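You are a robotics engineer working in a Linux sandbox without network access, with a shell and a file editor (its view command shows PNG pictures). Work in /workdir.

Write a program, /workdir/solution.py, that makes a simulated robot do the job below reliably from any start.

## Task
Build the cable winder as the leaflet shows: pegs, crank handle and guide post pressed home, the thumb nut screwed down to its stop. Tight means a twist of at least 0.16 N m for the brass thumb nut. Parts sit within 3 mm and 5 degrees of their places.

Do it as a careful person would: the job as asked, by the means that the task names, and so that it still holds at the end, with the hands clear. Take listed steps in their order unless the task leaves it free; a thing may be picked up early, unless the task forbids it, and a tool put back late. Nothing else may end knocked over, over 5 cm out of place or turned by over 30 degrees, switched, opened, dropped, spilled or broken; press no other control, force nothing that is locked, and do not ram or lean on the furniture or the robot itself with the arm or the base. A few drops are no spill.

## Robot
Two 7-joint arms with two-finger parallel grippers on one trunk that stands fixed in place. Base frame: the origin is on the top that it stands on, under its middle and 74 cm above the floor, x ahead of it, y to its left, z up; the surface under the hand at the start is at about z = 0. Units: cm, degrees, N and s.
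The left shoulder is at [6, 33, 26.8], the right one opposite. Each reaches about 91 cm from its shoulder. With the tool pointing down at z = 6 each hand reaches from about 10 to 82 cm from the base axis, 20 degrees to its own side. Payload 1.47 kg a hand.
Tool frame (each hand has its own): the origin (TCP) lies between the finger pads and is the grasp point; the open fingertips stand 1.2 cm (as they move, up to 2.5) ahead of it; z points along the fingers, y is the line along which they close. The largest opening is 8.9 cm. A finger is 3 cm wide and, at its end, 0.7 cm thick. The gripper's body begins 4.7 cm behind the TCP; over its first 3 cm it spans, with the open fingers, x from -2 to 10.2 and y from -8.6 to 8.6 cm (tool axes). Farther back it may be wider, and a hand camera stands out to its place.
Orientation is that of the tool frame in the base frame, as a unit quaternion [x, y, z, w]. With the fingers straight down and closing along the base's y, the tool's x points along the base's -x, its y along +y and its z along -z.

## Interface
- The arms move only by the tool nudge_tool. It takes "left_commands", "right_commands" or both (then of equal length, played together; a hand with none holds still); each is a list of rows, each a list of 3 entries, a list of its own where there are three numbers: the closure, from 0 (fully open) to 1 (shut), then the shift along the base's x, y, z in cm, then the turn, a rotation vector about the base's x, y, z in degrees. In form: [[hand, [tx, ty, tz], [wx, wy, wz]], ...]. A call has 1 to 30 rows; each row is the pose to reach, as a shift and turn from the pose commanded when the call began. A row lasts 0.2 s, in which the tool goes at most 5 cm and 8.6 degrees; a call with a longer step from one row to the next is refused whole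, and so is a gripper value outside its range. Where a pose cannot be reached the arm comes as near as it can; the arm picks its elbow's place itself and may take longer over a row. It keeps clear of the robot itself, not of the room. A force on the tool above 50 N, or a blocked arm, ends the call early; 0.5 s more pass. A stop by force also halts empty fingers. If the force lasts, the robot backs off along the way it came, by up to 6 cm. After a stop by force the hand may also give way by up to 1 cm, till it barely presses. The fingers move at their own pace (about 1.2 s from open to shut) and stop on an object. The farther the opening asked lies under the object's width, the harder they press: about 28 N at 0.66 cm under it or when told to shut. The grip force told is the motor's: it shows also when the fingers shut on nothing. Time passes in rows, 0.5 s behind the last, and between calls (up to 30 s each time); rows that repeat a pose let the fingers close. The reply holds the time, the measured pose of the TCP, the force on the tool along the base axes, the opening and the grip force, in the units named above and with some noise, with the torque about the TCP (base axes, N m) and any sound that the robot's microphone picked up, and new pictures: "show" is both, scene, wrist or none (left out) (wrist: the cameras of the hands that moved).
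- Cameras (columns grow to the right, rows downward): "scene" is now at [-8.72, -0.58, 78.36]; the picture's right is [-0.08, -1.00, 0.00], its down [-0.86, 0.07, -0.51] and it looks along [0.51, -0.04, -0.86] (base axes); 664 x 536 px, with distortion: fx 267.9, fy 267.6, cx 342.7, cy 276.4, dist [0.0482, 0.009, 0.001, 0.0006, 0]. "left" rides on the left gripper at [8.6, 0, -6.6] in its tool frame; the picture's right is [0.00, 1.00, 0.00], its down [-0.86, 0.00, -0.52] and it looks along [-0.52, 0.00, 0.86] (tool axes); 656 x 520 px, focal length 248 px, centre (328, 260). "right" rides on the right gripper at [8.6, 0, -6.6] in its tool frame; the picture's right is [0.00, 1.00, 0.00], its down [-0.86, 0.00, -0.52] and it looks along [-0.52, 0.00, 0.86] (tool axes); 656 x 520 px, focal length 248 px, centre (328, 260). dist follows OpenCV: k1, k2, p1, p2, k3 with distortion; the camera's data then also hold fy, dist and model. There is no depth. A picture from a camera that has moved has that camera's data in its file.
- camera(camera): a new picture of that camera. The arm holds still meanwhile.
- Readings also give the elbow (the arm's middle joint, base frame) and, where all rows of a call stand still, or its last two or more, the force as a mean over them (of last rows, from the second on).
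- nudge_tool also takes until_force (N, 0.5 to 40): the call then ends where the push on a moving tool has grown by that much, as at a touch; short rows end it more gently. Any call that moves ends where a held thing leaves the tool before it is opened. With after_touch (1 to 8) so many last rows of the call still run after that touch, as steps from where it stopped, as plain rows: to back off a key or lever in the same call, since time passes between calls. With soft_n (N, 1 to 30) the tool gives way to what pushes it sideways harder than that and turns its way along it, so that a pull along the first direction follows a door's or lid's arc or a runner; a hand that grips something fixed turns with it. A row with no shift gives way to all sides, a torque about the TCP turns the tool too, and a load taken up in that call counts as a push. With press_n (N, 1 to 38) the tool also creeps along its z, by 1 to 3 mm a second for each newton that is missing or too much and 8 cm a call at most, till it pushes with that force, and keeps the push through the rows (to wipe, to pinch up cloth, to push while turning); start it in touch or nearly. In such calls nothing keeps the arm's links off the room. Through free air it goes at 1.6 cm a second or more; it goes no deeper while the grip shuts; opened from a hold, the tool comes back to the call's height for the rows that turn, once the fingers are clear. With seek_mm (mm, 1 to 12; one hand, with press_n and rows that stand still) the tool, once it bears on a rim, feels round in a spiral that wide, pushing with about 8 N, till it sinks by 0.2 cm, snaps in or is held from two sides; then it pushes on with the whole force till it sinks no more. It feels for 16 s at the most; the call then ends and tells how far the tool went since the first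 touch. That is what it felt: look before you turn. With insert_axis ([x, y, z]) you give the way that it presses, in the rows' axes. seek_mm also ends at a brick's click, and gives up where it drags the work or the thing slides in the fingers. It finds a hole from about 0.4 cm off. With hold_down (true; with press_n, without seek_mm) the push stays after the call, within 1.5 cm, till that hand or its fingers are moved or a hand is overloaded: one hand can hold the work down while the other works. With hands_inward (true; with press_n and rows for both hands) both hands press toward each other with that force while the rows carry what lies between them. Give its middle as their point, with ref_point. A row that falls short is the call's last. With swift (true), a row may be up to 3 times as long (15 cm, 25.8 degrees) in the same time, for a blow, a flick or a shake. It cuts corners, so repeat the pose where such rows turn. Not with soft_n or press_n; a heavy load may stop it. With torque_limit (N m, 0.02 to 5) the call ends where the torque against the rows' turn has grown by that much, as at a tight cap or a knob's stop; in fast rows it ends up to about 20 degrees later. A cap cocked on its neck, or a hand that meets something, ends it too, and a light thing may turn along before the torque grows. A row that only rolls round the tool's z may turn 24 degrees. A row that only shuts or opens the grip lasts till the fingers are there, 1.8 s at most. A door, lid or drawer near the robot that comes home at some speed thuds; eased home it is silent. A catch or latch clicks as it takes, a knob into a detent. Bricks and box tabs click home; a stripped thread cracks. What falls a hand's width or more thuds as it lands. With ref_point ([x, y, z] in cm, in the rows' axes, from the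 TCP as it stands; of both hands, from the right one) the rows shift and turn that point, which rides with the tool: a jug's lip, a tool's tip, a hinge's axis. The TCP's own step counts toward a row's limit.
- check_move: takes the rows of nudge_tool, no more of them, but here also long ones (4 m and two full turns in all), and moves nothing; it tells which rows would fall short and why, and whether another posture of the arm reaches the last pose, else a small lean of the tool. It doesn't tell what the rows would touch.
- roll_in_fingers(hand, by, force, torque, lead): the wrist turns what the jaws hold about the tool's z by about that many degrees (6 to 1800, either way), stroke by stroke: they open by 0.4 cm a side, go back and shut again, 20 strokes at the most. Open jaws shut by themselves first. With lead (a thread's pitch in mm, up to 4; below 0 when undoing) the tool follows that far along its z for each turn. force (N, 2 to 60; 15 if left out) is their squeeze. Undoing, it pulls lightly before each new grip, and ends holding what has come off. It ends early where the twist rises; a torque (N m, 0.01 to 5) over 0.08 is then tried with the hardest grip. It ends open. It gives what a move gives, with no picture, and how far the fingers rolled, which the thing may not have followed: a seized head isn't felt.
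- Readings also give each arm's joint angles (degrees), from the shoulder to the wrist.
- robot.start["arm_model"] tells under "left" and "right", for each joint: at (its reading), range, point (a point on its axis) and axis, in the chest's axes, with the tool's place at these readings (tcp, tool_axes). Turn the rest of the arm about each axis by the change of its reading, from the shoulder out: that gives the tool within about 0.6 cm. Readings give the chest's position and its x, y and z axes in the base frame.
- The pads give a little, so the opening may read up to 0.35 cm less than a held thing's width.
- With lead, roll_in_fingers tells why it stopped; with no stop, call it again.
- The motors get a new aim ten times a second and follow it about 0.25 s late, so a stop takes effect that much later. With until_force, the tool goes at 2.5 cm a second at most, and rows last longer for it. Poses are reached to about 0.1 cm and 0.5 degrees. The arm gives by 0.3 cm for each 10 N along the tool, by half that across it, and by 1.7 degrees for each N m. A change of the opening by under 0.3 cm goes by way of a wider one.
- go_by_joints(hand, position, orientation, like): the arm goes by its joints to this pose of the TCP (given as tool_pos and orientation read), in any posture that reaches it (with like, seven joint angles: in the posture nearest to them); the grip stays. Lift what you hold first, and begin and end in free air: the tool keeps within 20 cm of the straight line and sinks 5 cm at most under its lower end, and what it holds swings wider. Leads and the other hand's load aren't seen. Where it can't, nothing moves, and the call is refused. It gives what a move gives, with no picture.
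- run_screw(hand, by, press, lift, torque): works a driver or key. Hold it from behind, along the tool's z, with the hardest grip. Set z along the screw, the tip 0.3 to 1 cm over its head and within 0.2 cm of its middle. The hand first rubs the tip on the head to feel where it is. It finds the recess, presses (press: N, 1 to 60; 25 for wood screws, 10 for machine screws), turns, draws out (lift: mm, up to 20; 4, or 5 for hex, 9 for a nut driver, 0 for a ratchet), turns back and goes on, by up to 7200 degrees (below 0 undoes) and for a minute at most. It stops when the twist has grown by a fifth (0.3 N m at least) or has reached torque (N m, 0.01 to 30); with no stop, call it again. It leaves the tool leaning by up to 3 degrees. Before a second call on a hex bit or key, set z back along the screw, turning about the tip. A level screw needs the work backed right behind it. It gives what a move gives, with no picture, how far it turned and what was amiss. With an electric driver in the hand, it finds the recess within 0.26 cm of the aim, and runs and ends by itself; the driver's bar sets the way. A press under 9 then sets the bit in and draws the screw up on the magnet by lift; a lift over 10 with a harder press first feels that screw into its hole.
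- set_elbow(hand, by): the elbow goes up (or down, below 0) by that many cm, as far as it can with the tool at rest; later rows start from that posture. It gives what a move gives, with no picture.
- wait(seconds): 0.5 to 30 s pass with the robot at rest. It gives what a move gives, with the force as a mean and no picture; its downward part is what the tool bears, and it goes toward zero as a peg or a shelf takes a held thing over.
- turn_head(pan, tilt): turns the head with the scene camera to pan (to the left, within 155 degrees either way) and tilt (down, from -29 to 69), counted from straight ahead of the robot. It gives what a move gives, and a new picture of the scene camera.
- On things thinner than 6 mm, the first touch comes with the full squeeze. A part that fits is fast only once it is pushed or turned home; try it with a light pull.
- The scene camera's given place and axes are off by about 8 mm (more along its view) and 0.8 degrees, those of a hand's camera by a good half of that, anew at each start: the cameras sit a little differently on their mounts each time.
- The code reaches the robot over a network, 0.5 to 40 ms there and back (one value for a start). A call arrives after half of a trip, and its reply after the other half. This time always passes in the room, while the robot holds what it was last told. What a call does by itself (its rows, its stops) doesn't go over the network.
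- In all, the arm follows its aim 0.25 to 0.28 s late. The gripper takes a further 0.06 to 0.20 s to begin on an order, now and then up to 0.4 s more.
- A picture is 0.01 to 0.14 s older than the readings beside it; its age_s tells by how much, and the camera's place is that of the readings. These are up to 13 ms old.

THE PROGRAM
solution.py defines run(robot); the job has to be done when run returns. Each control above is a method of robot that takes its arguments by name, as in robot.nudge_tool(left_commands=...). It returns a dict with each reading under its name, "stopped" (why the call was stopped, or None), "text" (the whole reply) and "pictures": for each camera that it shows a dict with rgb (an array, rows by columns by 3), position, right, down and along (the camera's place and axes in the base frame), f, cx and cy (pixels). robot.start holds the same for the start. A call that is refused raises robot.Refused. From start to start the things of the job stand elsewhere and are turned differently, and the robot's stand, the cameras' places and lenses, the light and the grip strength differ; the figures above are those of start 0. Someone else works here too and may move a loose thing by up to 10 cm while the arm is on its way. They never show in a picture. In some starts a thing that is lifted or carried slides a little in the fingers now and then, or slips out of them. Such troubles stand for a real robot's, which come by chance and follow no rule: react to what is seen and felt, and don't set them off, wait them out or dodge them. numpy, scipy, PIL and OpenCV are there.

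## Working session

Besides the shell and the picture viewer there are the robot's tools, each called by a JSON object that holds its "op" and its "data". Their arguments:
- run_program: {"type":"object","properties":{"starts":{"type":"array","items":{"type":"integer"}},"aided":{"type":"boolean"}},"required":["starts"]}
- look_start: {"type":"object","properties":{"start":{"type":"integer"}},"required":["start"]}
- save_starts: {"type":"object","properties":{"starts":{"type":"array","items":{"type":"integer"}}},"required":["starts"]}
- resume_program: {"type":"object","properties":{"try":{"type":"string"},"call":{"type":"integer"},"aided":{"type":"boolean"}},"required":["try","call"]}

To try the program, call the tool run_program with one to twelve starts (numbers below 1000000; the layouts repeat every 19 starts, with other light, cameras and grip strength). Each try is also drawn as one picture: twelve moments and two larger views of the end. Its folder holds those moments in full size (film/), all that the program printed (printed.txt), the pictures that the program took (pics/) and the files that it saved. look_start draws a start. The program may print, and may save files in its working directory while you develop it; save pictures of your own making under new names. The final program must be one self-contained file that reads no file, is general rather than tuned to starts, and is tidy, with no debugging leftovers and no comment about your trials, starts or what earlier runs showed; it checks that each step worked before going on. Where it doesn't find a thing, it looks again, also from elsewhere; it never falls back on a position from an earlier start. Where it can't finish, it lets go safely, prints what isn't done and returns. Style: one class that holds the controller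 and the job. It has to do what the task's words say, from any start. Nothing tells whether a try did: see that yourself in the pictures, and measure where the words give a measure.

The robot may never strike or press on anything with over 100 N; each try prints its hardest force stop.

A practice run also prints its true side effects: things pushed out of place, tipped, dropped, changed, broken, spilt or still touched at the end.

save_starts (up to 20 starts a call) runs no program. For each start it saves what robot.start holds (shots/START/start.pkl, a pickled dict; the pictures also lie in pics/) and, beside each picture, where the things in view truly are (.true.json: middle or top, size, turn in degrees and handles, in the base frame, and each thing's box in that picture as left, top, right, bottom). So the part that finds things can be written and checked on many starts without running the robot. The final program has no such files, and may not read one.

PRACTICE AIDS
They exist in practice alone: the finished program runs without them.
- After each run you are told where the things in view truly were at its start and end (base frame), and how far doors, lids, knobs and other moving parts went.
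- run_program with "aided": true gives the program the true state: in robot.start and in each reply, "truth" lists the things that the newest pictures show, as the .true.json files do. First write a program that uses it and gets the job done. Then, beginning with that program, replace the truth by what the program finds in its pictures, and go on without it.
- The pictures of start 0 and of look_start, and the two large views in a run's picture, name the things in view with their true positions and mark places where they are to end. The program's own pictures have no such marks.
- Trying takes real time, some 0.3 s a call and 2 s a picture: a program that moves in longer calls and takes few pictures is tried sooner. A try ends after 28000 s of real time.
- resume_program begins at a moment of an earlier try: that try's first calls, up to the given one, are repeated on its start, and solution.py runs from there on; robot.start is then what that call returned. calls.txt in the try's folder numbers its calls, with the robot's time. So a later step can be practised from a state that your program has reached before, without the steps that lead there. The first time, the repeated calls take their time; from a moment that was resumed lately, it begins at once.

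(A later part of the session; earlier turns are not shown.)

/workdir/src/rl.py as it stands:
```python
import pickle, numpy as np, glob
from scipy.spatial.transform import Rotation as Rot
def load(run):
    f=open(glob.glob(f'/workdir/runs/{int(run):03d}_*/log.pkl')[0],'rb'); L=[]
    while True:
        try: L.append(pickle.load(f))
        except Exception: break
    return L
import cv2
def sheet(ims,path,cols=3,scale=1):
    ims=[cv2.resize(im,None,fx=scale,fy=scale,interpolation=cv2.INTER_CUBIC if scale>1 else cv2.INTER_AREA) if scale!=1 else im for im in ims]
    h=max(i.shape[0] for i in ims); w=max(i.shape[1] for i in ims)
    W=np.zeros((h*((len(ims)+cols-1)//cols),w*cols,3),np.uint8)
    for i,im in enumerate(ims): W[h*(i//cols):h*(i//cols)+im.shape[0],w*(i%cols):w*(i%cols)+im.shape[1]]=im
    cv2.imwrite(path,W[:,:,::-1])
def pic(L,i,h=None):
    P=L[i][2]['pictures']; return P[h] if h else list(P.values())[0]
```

View /workdir/v/a.png

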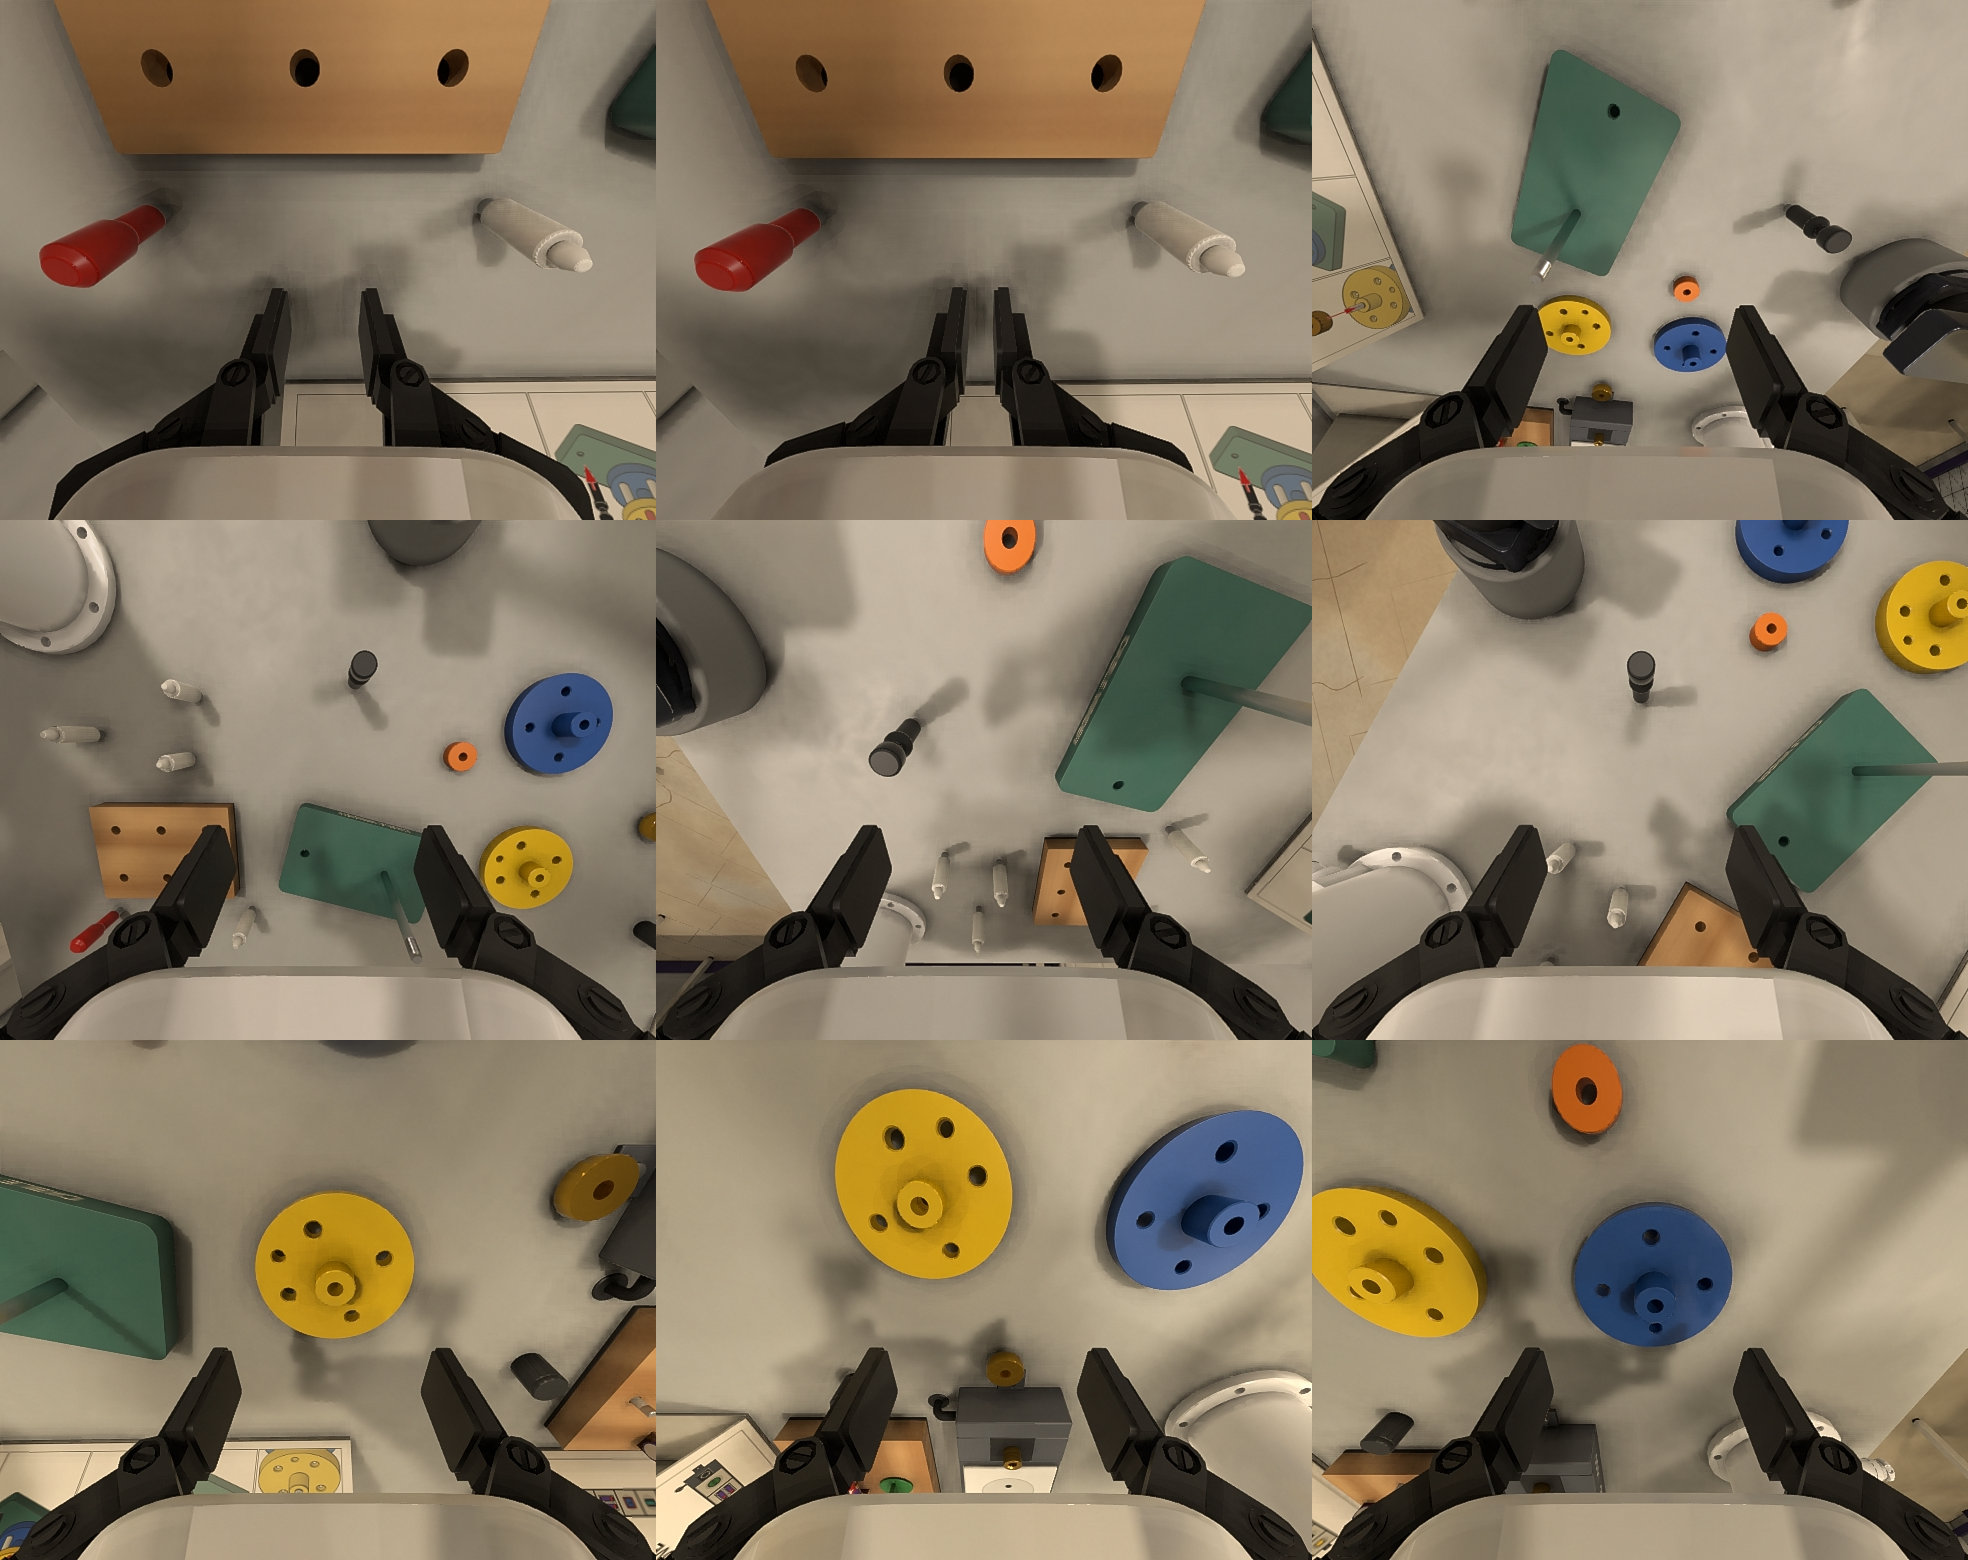

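```bash
cd /workdir; python3 - <<'E'
import sys; sys.path.insert(0,'/workdir/src')
from rl import *
L=load(3)
def c(i,x,y,w=110,s=None):
    im=pic(L,i)['rgb']; im=cv2.copyMakeBorder(im,200,200,200,200,cv2.BORDER_CONSTANT)[y+200-w:y+200+w,x+200-w:x+200+w]
    im=(255*(im/255.)**0.75).astype(np.uint8)
    return cv2.resize(im,(600,600),interpolation=cv2.INTER_CUBIC)
sheet([c(47,268,143,105),c(47,548,160,110),c(21,535,235,70),c(21,105,240,75),c(40,240,218,50),c(44,595,145,55)],'v/a.png')
E
```

```text
(no output)
```

View /workdir/v/a.png

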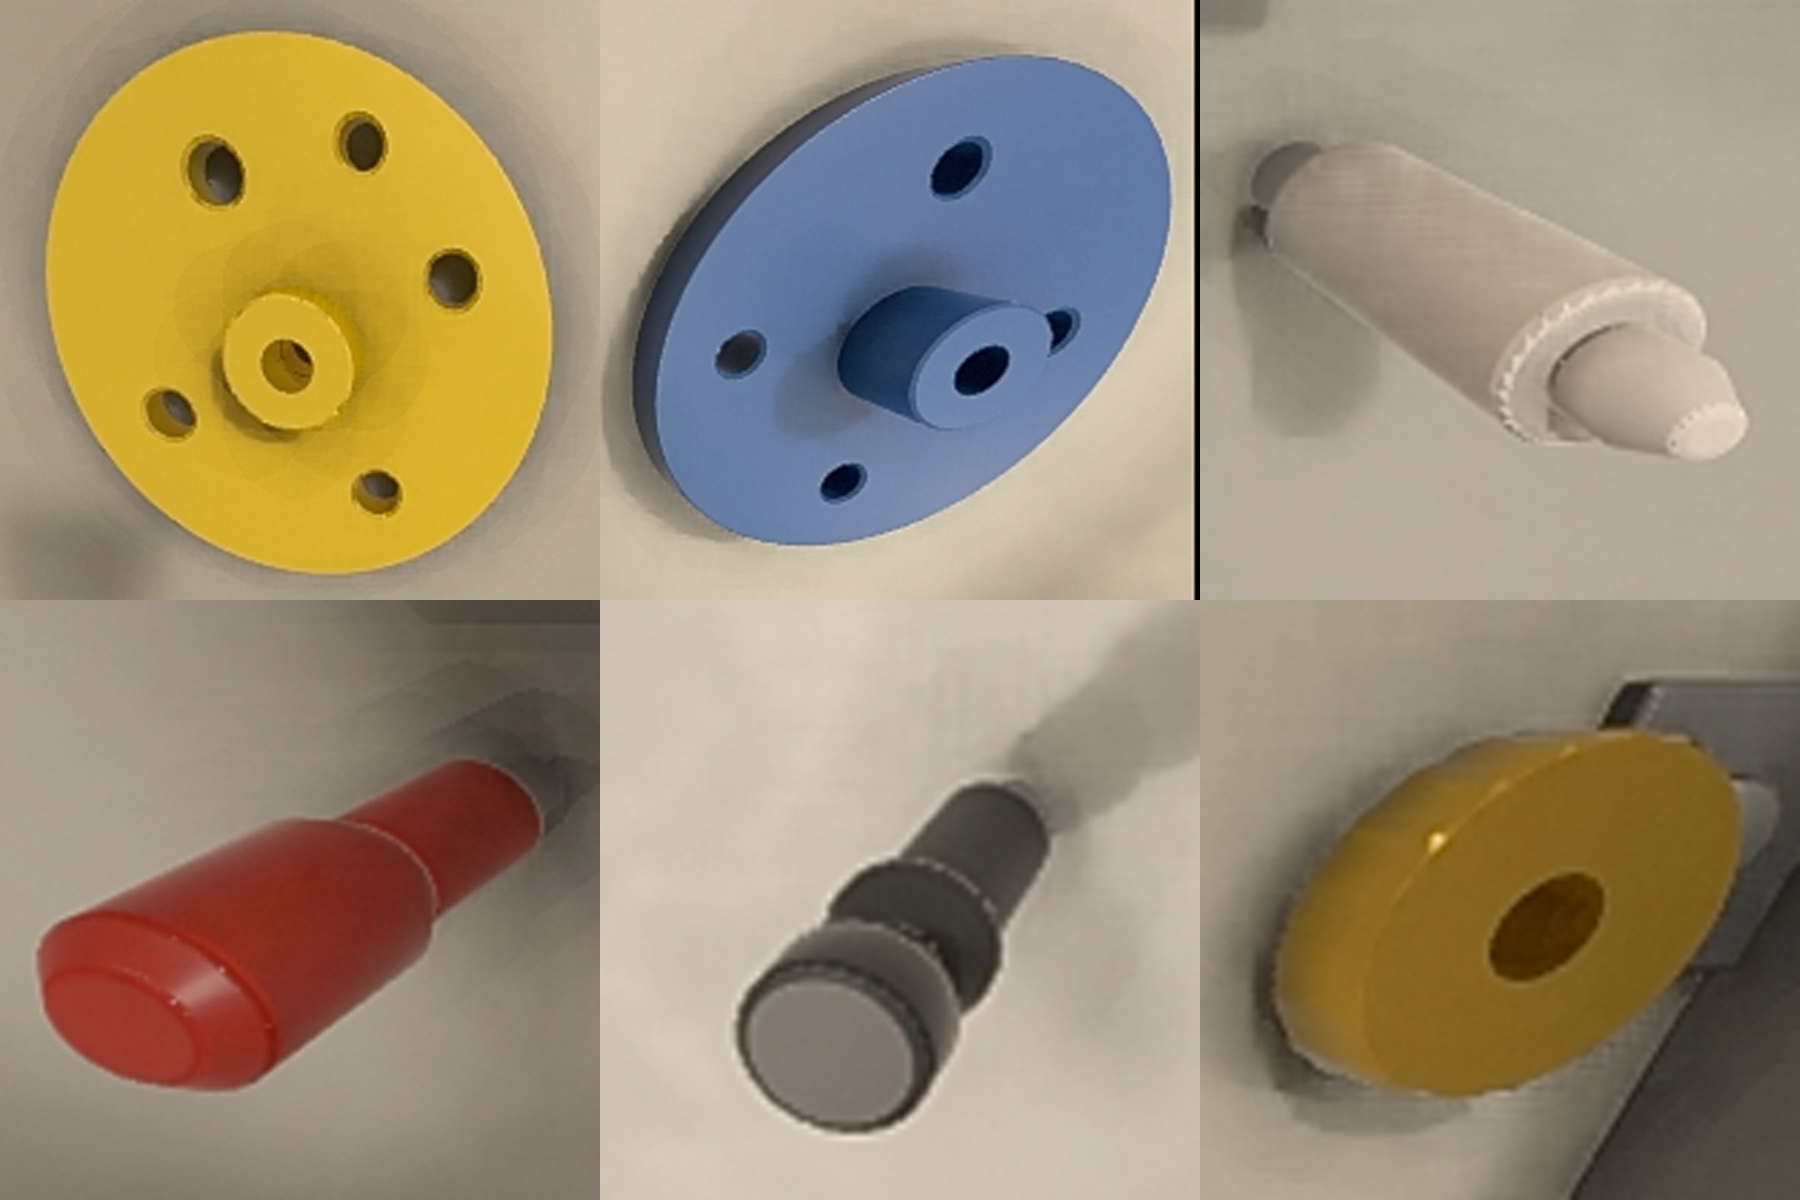

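```bash
cd /workdir; cat > src/p1_vision.py <<'E'
"""Build the cable winder: ring, blue disc, four pegs, yellow disc, nut, handle, post.

Lengths are in cm, angles in degrees and forces in N.  Every part is found by fitting its
outline to the hand cameras' pictures, and the same fit calibrates those cameras.
"""
from itertools import product
from types import SimpleNamespace as Record

import cv2
import numpy as np
from scipy.spatial.transform import Rotation

# ---------------------------------------------------------------------------- the parts

# Turned outlines as (radius, height), from the underside round to the top.
PROFILE = {
    "peg": [(0, 0), (.39, 0), (.39, .8), (.7, .8), (.7, 4.2), (.39, 4.2), (.39, 4.7), (.22, 5.3), (0, 5.3)],
    "handle": [(0, 0), (.39, 0), (.39, .8), (.6, .8), (.6, 2.8), (.8, 3.0), (.8, 5.1), (.55, 5.3), (0, 5.3)],
    "post": [(0, 0), (.39, 0), (.39, .8), (.7, .8), (.7, 4.3), (.9, 4.5), (.9, 4.9), (.45, 5.3), (.45, 5.7),
             (.9, 6.1), (.9, 6.95), (.75, 7.1), (0, 7.1)],
    "ring": [(.45, 0), (1.38, 0), (1.38, 1.2), (.45, 1.2)],
    "nut": [(.42, 0), (1.47, 0), (1.47, 1.4), (.42, 1.4)],
    "blue": [(.45, 0), (4.6, 0), (4.6, 1.2), (1.1, 1.2), (1.1, 3.2), (.45, 3.2)],
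    "yellow": [(.45, 0), (4.6, 0), (4.6, 1.0), (1.1, 1.0), (1.1, 2.5), (.45, 2.5)],
    "foot": [(0, 1.6), (.4, 1.6), (.4, 11.6), (0, 11.6)],
}
# Plates as (lowest x, highest x, half width, height, corner radius); the foot's origin is its axle.
PLATE = {"foot": (-4.8, 10.8, 4.8, 1.6, .8), "block": (-6.8, 6.8, 5.0, 1.8, .05)}
# Holes as (x, y, height of the mouth, radius).
PEG_HOLES = [(3, 0), (0, 3), (-3, 0), (0, -3)]
HOLES = {
    "blue": [(x, y, 1.1, .4) for x, y in PEG_HOLES],
    "yellow": [(x, y, .9, .42) for x, y in PEG_HOLES] + [(2.55, -2.55, .9, .4)],
    "foot": [(9.0, 0, 1.5, .4)],
    "block": [(x, y, 1.8, .5) for x in (-4.4, 0, 4.4) for y in (-2.5, 2.5)],
}
UP = np.array([0., 0., 1.])


# ---------------------------------------------------------------------------- geometry

def turn(vector):
    """The rotation matrix of a rotation vector in degrees."""
    return Rotation.from_rotvec(np.asarray(vector, float), degrees=True).as_matrix()


def turn_between(start, end):
    """The rotation vector, in base axes and degrees, that takes one attitude to another."""
    return Rotation.from_matrix(end @ start.T).as_rotvec(degrees=True)


def unit(vector):
    return vector / np.maximum(np.linalg.norm(vector, axis=-1, keepdims=True), 1e-9)


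def wrap(angle, period=360):
    return (angle + period / 2) % period - period / 2


def body(kind, pos, rot=None):
    return Record(kind=kind, pos=np.array(pos, float), rot=np.eye(3) if rot is None else rot)


def inside(thing, points):
    """Which points lie within a body."""
    x, y, z = np.moveaxis((points - thing.pos) @ thing.rot, -1, 0)
    within = np.zeros(x.shape, bool)
    if thing.kind in PROFILE:
        radii, heights = np.array(PROFILE[thing.kind][1:-1]).T
        limit = np.interp(z, heights + 1e-6 * np.arange(len(heights)), radii, 0, 0)
        within |= (np.hypot(x, y) < limit) & (np.hypot(x, y) >= PROFILE[thing.kind][0][0])
    if thing.kind in PLATE:
        low, high, half, top, corner = PLATE[thing.kind]
        along = np.maximum(np.abs(x - (low + high) / 2) - (high - low) / 2 + corner, 0)
        within |= (np.hypot(along, np.maximum(np.abs(y) - half + corner, 0)) < corner) & (z > 0) & (z < top)
    return within


def circle(x, y, z, radius, count):
    """Points on a level circle, their tangents and their outward directions."""
    angle = (np.arange(count) + .5) * 2 * np.pi / count
    outward = np.stack([np.cos(angle), np.sin(angle), 0 * angle], 1)
    return np.array([x, y, z]) + radius * outward, np.cross(UP, outward), outward


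def turned_edges(profile, eye):
    """The outline and the sharp rims of a turned shape, as (points, tangents, outward) triples."""
    corners = np.array(profile, float)
    steps = np.diff(corners, axis=0)
    normals = unit(np.stack([steps[:, 1], -steps[:, 0]], 1))
    reach, bearing = np.hypot(eye[0], eye[1]), np.arctan2(eye[1], eye[0])
    edges = []
    for (radius, z), step, (out, up) in zip(corners, steps, normals):
        cosine = (radius - up * (eye[2] - z) / out) / max(reach, 1e-6) if out > .3 else 2
        if abs(cosine) < .97:
            count = max(1, round(np.hypot(*step) / .2))
            for angle in bearing + np.arccos(cosine) * np.array([-1, 1]):
                plane = np.array([[np.cos(angle), np.sin(angle), 0], UP])
                points = ([radius, z] + np.outer((np.arange(count) + .5) / count, step)) @ plane
                edges.append((points, np.tile(unit(step) @ plane, (count, 1)), np.tile([out, up] @ plane, (count, 1))))
    for (radius, z), below, above in zip(corners[1:], normals, normals[1:]):
        if below[0] * above[1] - below[1] * above[0] > .05:
            points, tangents, outward = circle(0, 0, z, radius, int(12 + 20 * radius))
            faces = [n[0] * outward + n[1] * UP for n in (below, above)]
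            front = [np.sum(face * (eye - points), 1) > 0 for face in faces]
            keep = (front[0] | front[1]) if below @ above < .3 else (front[0] ^ front[1])
            edges.append((points[keep], tangents[keep], unit(faces[0] + faces[1])[keep]))
    bore, top = corners[-1]
    if bore > 0 and eye[2] > top:
        edges.append(circle(0, 0, top, bore, 16)[:2] + (np.tile(UP, (16, 1)),))
    return edges


def plate_edges(plate):
    low, high, half, top, corner = plate
    ends = np.array([[low, -half, top], [high, -half, top], [high, half, top], [low, half, top]])
    edges = []
    for start, end in zip(ends, np.roll(ends, -1, 0)):
        along = unit(end - start)
        points = start + np.outer(np.arange(corner + .2, np.linalg.norm(end - start) - corner, .4), along)
        edges.append((points, np.tile(along, (len(points), 1)), np.tile(unit(np.cross(along, UP) + UP), (len(points), 1))))
    return edges


def model_edges(kind, eye):
    """The edges that a part shows to an eye, all in the part's own frame."""
    edges = turned_edges(PROFILE[kind], eye) if kind in PROFILE else []
    if kind in PLATE:
        edges += plate_edges(PLATE[kind])
    for x, y, z, radius in HOLES.get(kind, []):
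        edges.append(circle(x, y, z, radius, 16)[:2] + (np.tile(5 * UP, (16, 1)),))
    return [np.concatenate(column) for column in zip(*edges)]


# ---------------------------------------------------------------------------- the gripper

def fingertip(opening):
    """How far the fingertips stand ahead of the TCP."""
    return float(np.interp(opening, [0, 1.3, 2.2, 3.6, 5, 6.2, 7.5, 8.9], [2.48, 2.56, 2.56, 2.5, 2.34, 2.12, 1.78, 1.28]))


def gripper_boxes(opening):
    """Fingers, links and housing as (low corner, high corner) in the tool frame."""
    tip, half = fingertip(opening), opening / 2
    side = [((-1.5, half, tip - 2.2), (1.5, half + .75, tip)),
            ((-1.55, half, tip - 3.8), (1.55, half + 1.3, tip - 2.2)),
            ((-1.8, min(half, 2.5), -4.7), (1.8, half + 2.9, tip - 3.8))]
    mirrored = [((lo[0], -hi[1], lo[2]), (hi[0], -lo[1], hi[2])) for lo, hi in side]
    return np.array(side + mirrored + [((-2, -6 - .6 * half, -9), (2, 6 + .6 * half, -4.7)),
                                       ((-4, -5.5, -16), (3.6, 5.5, -6.2))])


# ---------------------------------------------------------------------------- pictures

def pixels(view, local):
    """The pixels of points given in a camera's own axes."""
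    flat = local[..., :2] / np.maximum(local[..., 2:], .5)
    if view.dist is not None:
        square = np.sum(flat ** 2, -1, keepdims=True)
        flat = flat * (1 + view.dist[0] * square + view.dist[1] * square ** 2)
    return flat * view.focal + view.centre


def project(view, points):
    return pixels(view, (points - view.eye) @ view.axes)


def on_level(view, spots, height):
    """Where the rays through some pixels meet a level plane."""
    matrix = np.array([[view.focal[0], 0, view.centre[0]], [0, view.focal[1], view.centre[1]], [0, 0, 1]])
    flat = cv2.undistortPoints(np.array(spots, float).reshape(-1, 1, 2), matrix, view.dist)[:, 0]
    rays = np.column_stack([flat, np.ones(len(flat))]) @ view.axes.T
    return view.eye + rays * (height - view.eye[2]) / np.minimum(rays[:, 2:], -1e-3)


def sample(image, spots):
    """An image's values at fractional pixels."""
    flat = spots.reshape(-1, 2).astype(np.float32)
    padded = np.pad(flat, ((0, -len(flat) % 1024 + 1024), (0, 0))).reshape(-1, 1024, 2)
    values = cv2.remap(image, padded, None, cv2.INTER_LINEAR, borderMode=cv2.BORDER_REPLICATE)
    return values.reshape(-1, *image.shape[2:])[:len(flat)].reshape(spots.shape[:-1] + image.shape[2:])


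def in_sight(view, points, blockers=()):
    """Which points are in a picture, hidden neither by its own gripper nor by the given bodies."""
    spots = project(view, points)
    seen = ((points - view.eye) @ view.axes[:, 2] > 2) & np.all((spots > 4) & (spots < view.size - 5), 1)
    if view.hand:
        eye = (view.eye - view.tool_pos) @ view.tool_rot
        rays = (points - view.eye) @ view.tool_rot + 1e-9
        hits = (gripper_boxes(view.opening + .16)[:, :, None] - eye) / rays
        enter, leave = hits.min(1).max(-1), hits.max(1).min(-1)
        seen &= ~np.any((enter < leave) & (enter < 1) & (leave > 0), 0)
    steps = np.concatenate([np.arange(.08, 2, .12), np.arange(2, 14, .3)])
    path = points[:, None] + unit(view.eye - points)[:, None] * steps[:, None]
    for thing in blockers:
        seen &= ~inside(thing, path).any(1)
    return seen


def visible_edges(view, thing, others=()):
    """A body's edge points in its own frame, with their pixels and their normals in the picture."""
    points, tangents, outward = model_edges(thing.kind, (view.eye - thing.pos) @ thing.rot)
    world = thing.pos + points @ thing.rot.T
    seen = in_sight(view, world + .04 * outward @ thing.rot.T, [thing, *others])
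    spots = project(view, world[seen])
    along = unit(project(view, world[seen] + .01 * tangents[seen] @ thing.rot.T) - spots)
    return points[seen], spots, along[:, ::-1] * [1, -1]


def match_edges(view, spots, normals, reach):
    """For each model point, the offset along its normal to the likeliest edge, and its contrast."""
    offsets = np.arange(-reach - 1.5, reach + 1.51, .5)
    lines = spots[:, None] + normals[:, None] * offsets[:, None]
    colours = sum(sample(view.image, lines + side * normals[:, None, ::-1] * [1, -1]) for side in (-1, 0, 1)) / 3
    change = np.linalg.norm(colours[:, 2:] - colours[:, :-2], axis=-1)
    contrast = change / (np.linalg.norm(colours[:, 1:-1], axis=-1) + 40)
    middle, offsets = change[:, 1:-1], offsets[2:-2]
    peaks = (middle >= change[:, :-2]) & (middle >= change[:, 2:])
    merit = peaks * np.sqrt(contrast[:, 1:-1]) * np.exp(-.5 * (offsets / reach) ** 2)
    best, rows = merit.argmax(1), np.arange(len(spots))
    before, peak, after = (change[rows, best + i] for i in range(3))
    shift = np.clip(.5 * (before - after) / np.minimum(before - 2 * peak + after, -1e-6), -.5, .5)
    return offsets[best] + .5 * shift, contrast[rows, best + 1] * peaks[rows, best]


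def fit(scene, spread, reaches=(5, 3, 2, 1.5), others=()):
    """Fit parameters so that model edges lie on the pictures' edges.

    scene(x) lists (view, body) pairs; spread is how far each parameter is expected to be from 0.
    The result holds x, its standard errors, and for each pair the share of edge points found.
    """
    spread = np.array(spread, float)
    x = np.zeros(len(spread))
    for reach in reaches:
        targets = []
        for view, thing in scene(x):
            points, spots, normals = visible_edges(view, thing, others)
            offsets, contrast = match_edges(view, spots, normals, reach)
            targets.append((points, normals, np.sum(spots * normals, 1) + offsets, contrast))

        def misses(x):
            return np.concatenate([np.sum(project(view, thing.pos + points @ thing.rot.T) * normals, 1) - aim
                                   for (view, thing), (points, normals, aim, _) in zip(scene(x), targets)])

        contrast = np.concatenate([target[3] for target in targets])
        miss = misses(x)
        slopes = np.stack([(misses(x + 1e-3 * axis) - miss) / 1e-3 for axis in np.eye(len(x))], 1)
        step = np.zeros(len(x))
        for width in np.geomspace(reach, max(.35, reach / 6), 6):
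            weights = np.clip(contrast / .04, 0, 1) ** 2 / (1 + ((miss + slopes @ step) / width) ** 2) ** 2
            normal = slopes.T @ (slopes * weights[:, None]) + np.diag(spread ** -2)
            step = -np.linalg.solve(normal, slopes.T @ (weights * miss) + x / spread ** 2)
        x = x + step
    found = (np.abs(miss + slopes @ step) < .8) * np.clip(contrast / .02 - .5, 0, 1)
    shares = np.split(found, np.cumsum([len(target[0]) for target in targets])[:-1])
    return Record(x=x, error=np.sqrt(np.diag(np.linalg.inv(normal))), counts=np.array([len(s) for s in shares]),
                  shares=np.array([s.sum() / max(len(s), 1) for s in shares]), share=found.sum() / max(len(found), 1))


def mounted(view, correction):
    """A hand camera's view with a correction (shift and turn, in the tool's axes) of its mount."""
    return Record(**{**vars(view), "eye": view.tool_pos + view.tool_rot @ (view.mount + correction[:3]),
                     "axes": turn(view.tool_rot @ correction[3:]) @ view.given_axes})


def make_view(reply, name, mount=None):
    picture = reply["pictures"][name]
    axes = np.array([picture["right"], picture["down"], picture["along"]], float).T
    view = Record(hand=None, rgb=picture["rgb"], eye=np.array(picture["position"], float), axes=axes, given_axes=axes,
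                  image=cv2.GaussianBlur(picture["rgb"].astype(np.float32), (0, 0), .6),
                  focal=np.array([picture["f"], picture.get("fy", picture["f"])], float),
                  centre=np.array([picture["cx"], picture["cy"]], float) - .5,
                  size=np.array(picture["rgb"].shape[1::-1]),
                  dist=np.array(picture["dist"], float) if "dist" in picture else None)
    if name != "scene":
        view.hand, view.opening = name, reply[name + "_grip_width"]
        view.tool_pos = np.array(reply[name + "_tool_pos"], float)
        view.tool_rot = Rotation.from_quat(reply[name + "_orientation"]).as_matrix()
        view.mount = (view.eye - view.tool_pos) @ view.tool_rot if mount is None else mount
    return view
E
cat >> src/rl.py <<'E'
def overlay(V,view,things,half=None,at=None,zoom=4,others=()):
    im=(255*(view.rgb/255.)**0.75).astype(np.uint8)
    if at is None:
        t=things[0]; h=max(z for r,z in V.PROFILE.get(t.kind,[(0,1)]))
        at=V.project(view,(t.pos+t.rot[:,2]*h/2)[None])[0]
    if half is None:
        s=V.visible_edges(view,things[0])[1]
        if len(s): at=(s.min(0)+s.max(0))/2; half=int(np.max(s.max(0)-s.min(0))/2+12)
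        else: half=50
    N=480; z=N/(2*half)
    M=np.array([[z,0,N/2-z*at[0]],[0,z,N/2-z*at[1]]])
    out=cv2.warpAffine(im,M,(N,N),flags=cv2.INTER_CUBIC)
    for t in things:
        for s in V.visible_edges(view,t,others)[1]:
            q=M@[s[0],s[1],1]; cv2.circle(out,(int(q[0]*16),int(q[1]*16)),20,(255,0,255) if t.kind not in('handle',) else (0,255,0),-1,cv2.LINE_AA,4)
    return out
E
cat > t1.py <<'E'
import sys; sys.path.insert(0,'/workdir/src')
from rl import *
import p1_vision as V, time
from p1_vision import *
L=load(3)
M=np.array([8.64,0,-6.6])
Z=lambda a: turn([0,0,a])
fy=-105; fp=np.array([32.9,-4.5,0])-Z(fy)@[3,0,0]
B=[body('foot',fp,Z(fy)),body('blue',[18.6,13.9,0],Z(94)),body('yellow',[33.5,13.2,0],Z(-67)),body('ring',[21.5,5,0]),body('block',[31.5,-24.5,0],Z(-90))]
res={}
for hand,idx in (('right',range(34,42)),('left',range(44,51))):
    views=[make_view(L[i][2],hand,M) for i in idx]
    bs=B if hand=='right' else B[:4]
    def scene(x):
        ts=[body(b.kind,b.pos+[x[6+3*i],x[7+3*i],0],Z(x[8+3*i])@b.rot) for i,b in enumerate(bs)]
        return [(mounted(v,x[:6]),t) for v in views for t in ts]
    t=time.time()
    r=fit(scene,[.5]*3+[.5]*3+[.1,.1,2]*len(bs),(14,10,8,5,3,2,1.5,1.5))
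    print(hand,time.time()-t,np.round(r.x,2),np.round(r.error,3),np.round(r.share,2),np.round(r.shares.reshape(len(views),-1),2),sep='\n')
    res[hand]=(r.x,scene(r.x))
pickle.dump({h:res[h][0] for h in res},open('v/cal0.pkl','wb'))
S=res['right'][1]; T=res['left'][1]
sheet([overlay(V,v,[t]) for v,t in (S[0],S[10],S[30],S[4],T[2],T[14],T[13],T[23])],'v/a.png',4)
E
python3 t1.py
```

```text
right
0.8252124786376953
[ 0.22  0.21 -0.62  0.25  0.02 -0.02  0.08  0.01 -0.28 -0.06 -0.04 -0.
 -0.03  0.01 -0.02  0.02 -0.07  0.    0.    0.03  0.06]
[0.011 0.011 0.011 0.023 0.026 0.024 0.008 0.007 0.076 0.01  0.01  0.283
 0.009 0.01  0.288 0.009 0.009 2.    0.011 0.011 0.09 ]
0.69
[[0.34 0.71 0.78 0.87 0.72]
 [0.37 0.8  0.82 0.89 0.75]
 [0.57 0.91 0.82 0.91 0.  ]
 [0.51 0.   0.72 0.   0.8 ]
 [0.32 0.   0.   0.83 0.76]
 [0.73 0.83 0.78 0.95 0.76]
 [0.51 0.   0.   0.81 0.6 ]
 [0.36 0.85 0.78 0.68 0.7 ]]
left
0.5762386322021484
[ 0.27 -0.24 -0.59 -0.13  0.06 -0.35 -0.19 -0.02  0.66 -0.08  0.01  0.2
 -0.01  0.03  0.2   0.03 -0.    0.  ]
[0.008 0.008 0.006 0.023 0.033 0.02  0.014 0.015 0.282 0.004 0.004 0.142
 0.004 0.004 0.173 0.007 0.007 2.   ]
0.72
[[0.3  0.   0.61 0.  ]
 [0.14 0.89 0.73 0.  ]
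 [0.59 0.68 0.76 0.66]
 [0.   0.88 0.69 0.  ]
 [0.33 0.83 0.74 0.81]
 [0.   0.76 0.62 0.83]
 [0.61 0.81 0.63 0.94]]
```

View /workdir/v/a.png

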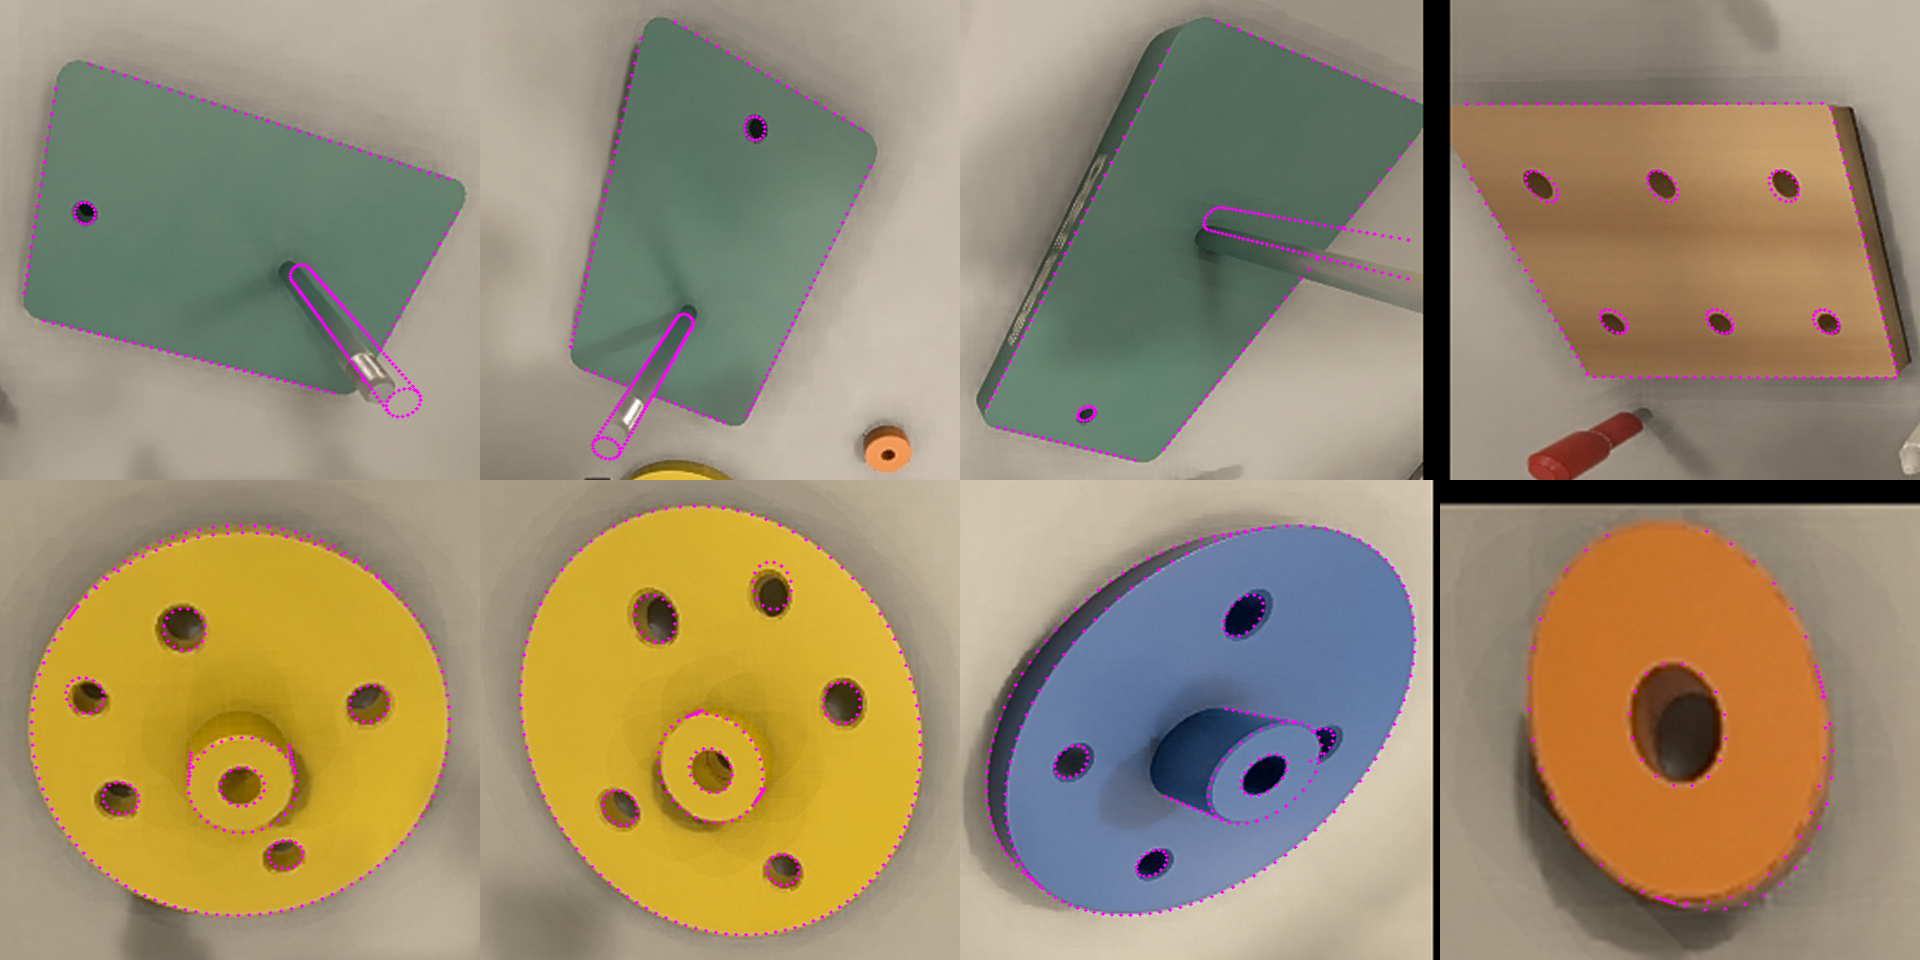

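```bash
cd /workdir; cat > src/dims.py <<'E'
import numpy as np
import p1_vision as V
from p1_vision import *
def score(pairs,others=()):
    s=0;n=0
    for v,t in pairs:
        p,sp,nm=visible_edges(v,t,others)
        if len(p)==0: continue
        o,c=match_edges(v,sp,nm,2.5)
        w=np.clip(c/.04,0,1)
        s+=np.sum(w*(np.exp(-.5*(o/.5)**2)+np.exp(-.5*(o/1.3)**2)))/2; n+=len(p)
    return s/max(n,1)
def tune(pairs,d,apply,steps=(.08,.04,.02,.01),keys=None):
    apply(d); best=score(pairs)
    for st in steps:
        for k in keys or d:
            for sg in (1,-1):
                while True:
                    e=dict(d); e[k]+=sg*st; apply(e); s=score(pairs)
                    if s>best+1e-4: best=s; d[k]=e[k]
                    else: break
    apply(d); return best
def a_foot(d):
    V.PLATE['foot']=(d['lo'],d['hi'],d['half'],d['top'],.8); V.HOLES['foot']=[(d['hx'],0,d['top']-.1,d['hr'])]
    V.PROFILE['foot']=[(0,d['top']),(d['ar'],d['top']),(d['ar'],11.6-d['cz']),(d['ar']-d['cr'],11.6),(0,11.6)]
def a_disc(name):
    def f(d):
        V.PROFILE[name]=[(d['b'],0),(d['R'],0),(d['R'],d['t']),(d['h'],d['t']),(d['h'],d['H']),(d['b'],d['H'])]
        V.HOLES[name]=[(x/3*d['pr'],y/3*d['pr'],d['t']-d['dz'],d['hr']) for x,y in V.PEG_HOLES]
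        if name=='yellow': V.HOLES[name].append((d['c'],-d['c'],d['t']-d['dz'],d['cr']))
    return f
def a_ring(name):
    def f(d): V.PROFILE[name]=[(d['b'],0),(d['R'],0),(d['R'],d['t']),(d['b'],d['t'])]
    return f
def a_block(d):
    V.PLATE['block']=(-d['l'],d['l'],d['w'],d['t'],.05); V.HOLES['block']=[(x,y,d['t'],d['r']) for x in(-d['x'],0,d['x']) for y in (-d['y'],d['y'])]
def a_peg(d):
    V.PROFILE['peg']=[(0,0),(d['pr'],0),(d['pr'],d['pz']),(d['r'],d['pz']),(d['r'],d['sz']),(d['tr'],d['sz']),(d['tr'],d['tz']),(d['er'],d['H']),(0,d['H'])]
def a_handle(d):
    V.PROFILE['handle']=[(0,0),(d['pr'],0),(d['pr'],d['pz']),(d['r'],d['pz']),(d['r'],d['z1']),(d['R'],d['z2']),(d['R'],d['z3']),(d['er'],d['H']),(0,d['H'])]
def a_post(d):
    V.PROFILE['post']=[(0,0),(d['pr'],0),(d['pr'],d['pz']),(d['r'],d['pz']),(d['r'],d['z1']),(d['R'],d['z2']),(d['R'],d['z3']),(d['n'],d['z4']),(d['n'],d['z5']),(d['R'],d['z6']),(d['R'],d['z7']),(d['er'],d['H']),(0,d['H'])]
D={'foot':(a_foot,dict(lo=-5.2,hi=10.4,half=4.8,top=1.6,hx=8.6,hr=.4,ar=.4,cz=.2,cr=.1)),
'blue':(a_disc('blue'),dict(b=.45,R=4.6,t=1.2,h=1.1,H=3.2,pr=3,dz=.1,hr=.4)),
'yellow':(a_disc('yellow'),dict(b=.45,R=4.6,t=1.0,h=1.1,H=2.5,pr=3,dz=.1,hr=.42,c=2.47,cr=.4)),
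'ring':(a_ring('ring'),dict(b=.45,R=1.38,t=1.2)),'nut':(a_ring('nut'),dict(b=.42,R=1.47,t=1.4)),
'block':(a_block,dict(l=6.8,w=5,t=1.8,r=.45,x=4.4,y=2.5)),
'peg':(a_peg,dict(pr=.39,pz=.8,r=.7,sz=4.2,tr=.39,tz=4.7,er=.22,H=5.3)),
'handle':(a_handle,dict(pr=.39,pz=.8,r=.6,z1=2.6,R=.8,z2=2.9,z3=5.1,er=.55,H=5.3)),
'post':(a_post,dict(pr=.39,pz=.8,r=.7,z1=4.3,R=.9,z2=4.5,z3=4.9,n=.45,z4=5.3,z5=5.7,z6=6.1,z7=6.95,er=.75,H=7.1))}
E
cat > t2.py <<'E'
import sys; sys.path.insert(0,'/workdir/src')
from rl import *
from dims import *
L=load(3); L2=None
M=np.array([8.64,0,-6.6])
Z=lambda a: turn([0,0,a])
fy=-105; fp=np.array([32.9,-4.5,0])-Z(fy)@[2.6,0,0]
B=[body('foot',fp,Z(fy)),body('blue',[18.6,13.9,0],Z(94)),body('yellow',[33.5,13.2,0],Z(-67)),body('ring',[21.5,5,0]),body('block',[31.5,-24.5,0],Z(-90)),
 body('peg',[39,-16.5,0]),body('peg',[15.9,-20.3,0]),body('peg',[21.9,-21.5,0]),body('handle',[39.2,-31.5,0]),body('post',[14.7,-5.5,0]),body('nut',[28.7,25.9,0])]
cal=pickle.load(open('v/cal0.pkl','rb'))
for k,(f,d) in D.items(): f(d)
for it in range(2):
    pairs=[]
    for hand,idx,bs in (('right',[15,21,27]+list(range(34,42)),B[:10]),('left',range(44,51),B[:4]+B[10:])):
        views=[make_view(L[i][2],hand,M) for i in idx]
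        def scene(x):
            ts=[body(b.kind,b.pos+[x[6+3*i],x[7+3*i],0],Z(x[8+3*i])@b.rot) for i,b in enumerate(bs)]
            return [(mounted(v,x[:6]+cal[hand][:6]),t) for v in views for t in ts]
        r=fit(scene,[.5]*3+[.5]*3+[.1,.1,2]*len(bs),(5,3,2,1.5,1.5))
        print(hand,np.round(r.x[:6]+cal[hand][:6],2),np.round(r.x[6:].reshape(-1,3),2).tolist(),r.share)
        pairs+=[p for p,c in zip(scene(r.x),r.counts) if c>20 and np.linalg.norm(p[0].eye-p[1].pos)<28]
    for k,(f,d) in D.items():
        s=tune([p for p in pairs if p[1].kind==k],d,f,steps=(.08,.04,.02) if it==0 else (.04,.02,.01))
        print(k,round(s,2),{a:round(b,2) for a,b in d.items()})
def near(k,n): return sorted([p for p in pairs if p[1].kind==k],key=lambda p:np.linalg.norm(p[0].eye-p[1].pos))[:n]
sheet([overlay(V,v,[t]) for v,t in [pairs[3+0]]+near('peg',1)+near('handle',1)+near('post',2)+near('nut',1)+near('yellow',1)+[p for p in pairs if p[1].kind=='foot'][2:3]],'v/a.png',4)
E
time python3 t2.py
```

```text
right [ 0.25  0.19 -0.61  0.21 -0.02 -0.04] [[0.01, -0.13, -0.18], [-0.07, -0.04, 0.08], [-0.04, 0.02, -0.06], [0.01, -0.07, 0.0], [-0.01, 0.04, 0.09], [-0.02, 0.01, 0.0], [-0.02, -0.12, 0.0], [-0.02, -0.03, -0.0], [0.09, -0.19, 0.0], [0.02, -0.01, 0.0]] 0.7335459
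left [ 0.27 -0.24 -0.59 -0.13  0.07 -0.35] [[-0.02, -0.08, 0.26], [-0.08, 0.01, 0.18], [-0.01, 0.03, 0.19], [0.03, -0.0, 0.0], [-0.09, 0.0, 0.0]] 0.7368796
foot 0.75 {'lo': -5.38, 'hi': 10.28, 'half': 4.84, 'top': 1.62, 'hx': 8.5, 'hr': 0.44, 'ar': 0.4, 'cz': 0.28, 'cr': 0.26}
blue 0.79 {'b': 0.43, 'R': 4.58, 't': 1.2, 'h': 1.1, 'H': 3.18, 'pr': 3, 'dz': 0.08, 'hr': 0.42}
yellow 0.8 {'b': 0.43, 'R': 4.6, 't': 1.02, 'h': 1.1, 'H': 2.42, 'pr': 3, 'dz': 0.04, 'hr': 0.46, 'c': 2.45, 'cr': 0.38}
ring 0.79 {'b': 0.41, 'R': 1.38, 't': 1.16}
nut 0.73 {'b': 0.42, 'R': 1.45, 't': 1.42}
block 0.59 {'l': 6.78, 'w': 5, 't': 1.8, 'r': 0.35, 'x': 4.58, 'y': 2.5}
peg 0.79 {'pr': 0.37, 'pz': 1.0, 'r': 0.7, 'sz': 4.28, 'tr': 0.39, 'tz': 4.9, 'er': 0.12, 'H': 5.3}
handle 0.68 {'pr': 0.43, 'pz': 0.8, 'r': 0.6, 'z1': 2.66, 'R': 0.8, 'z2': 2.94, 'z3': 5.22, 'er': 0.55, 'H': 5.3}
post 0.86 {'pr': 0.39, 'pz': 1.18, 'r': 0.68, 'z1': 4.34, 'R': 0.9, 'z2': 4.42, 'z3': 4.54, 'n': 0.45, 'z4': 5.38, 'z5': 5.7, 'z6': 6.0, 'z7': 6.91, 'er': 0.71, 'H': 7.1}
right [ 0.25  0.19 -0.62  0.21 -0.01 -0.03] [[-0.0, -0.13, -0.21], [-0.07, -0.05, 0.09], [-0.04, 0.0, -0.04], [0.02, -0.06, 0.0], [-0.01, 0.04, 0.05], [-0.02, -0.0, 0.0], [-0.01, -0.08, 0.0], [-0.02, -0.02, -0.0], [0.09, -0.19, 0.0], [0.01, -0.0, 0.0]] 0.84697217
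left [ 0.28 -0.21 -0.58 -0.05  0.01 -0.32] [[0.03, -0.25, 0.27], [-0.07, 0.01, 0.24], [-0.02, 0.03, -0.04], [0.03, -0.02, -0.0], [-0.09, -0.01, -0.0]] 0.84311
foot 0.82 {'lo': -5.38, 'hi': 10.27, 'half': 4.82, 'top': 1.66, 'hx': 8.48, 'hr': 0.43, 'ar': 0.39, 'cz': 0.28, 'cr': 0.26}
blue 0.82 {'b': 0.43, 'R': 4.58, 't': 1.18, 'h': 1.09, 'H': 3.2, 'pr': 3, 'dz': 0.08, 'hr': 0.42}
yellow 0.82 {'b': 0.42, 'R': 4.6, 't': 1.03, 'h': 1.09, 'H': 2.43, 'pr': 3.01, 'dz': 0.05, 'hr': 0.45, 'c': 2.43, 'cr': 0.37}
ring 0.83 {'b': 0.42, 'R': 1.37, 't': 1.17}
nut 0.73 {'b': 0.43, 'R': 1.45, 't': 1.42}
block 0.61 {'l': 6.78, 'w': 5, 't': 1.79, 'r': 0.36, 'x': 4.54, 'y': 2.5}
peg 0.79 {'pr': 0.36, 'pz': 1.01, 'r': 0.7, 'sz': 4.3, 'tr': 0.39, 'tz': 4.91, 'er': 0.14, 'H': 5.29}
handle 0.69 {'pr': 0.41, 'pz': 0.8, 'r': 0.6, 'z1': 2.66, 'R': 0.8, 'z2': 2.95, 'z3': 5.12, 'er': 0.51, 'H': 5.3}
post 0.9 {'pr': 0.39, 'pz': 1.1, 'r': 0.68, 'z1': 4.41, 'R': 0.89, 'z2': 4.4, 'z3': 4.58, 'n': 0.45, 'z4': 5.41, 'z5': 5.7, 'z6': 5.98, 'z7': 6.91, 'er': 0.71, 'H': 7.1}
real	0m14.283s
user	0m16.198s
sys	0m0.148s
```

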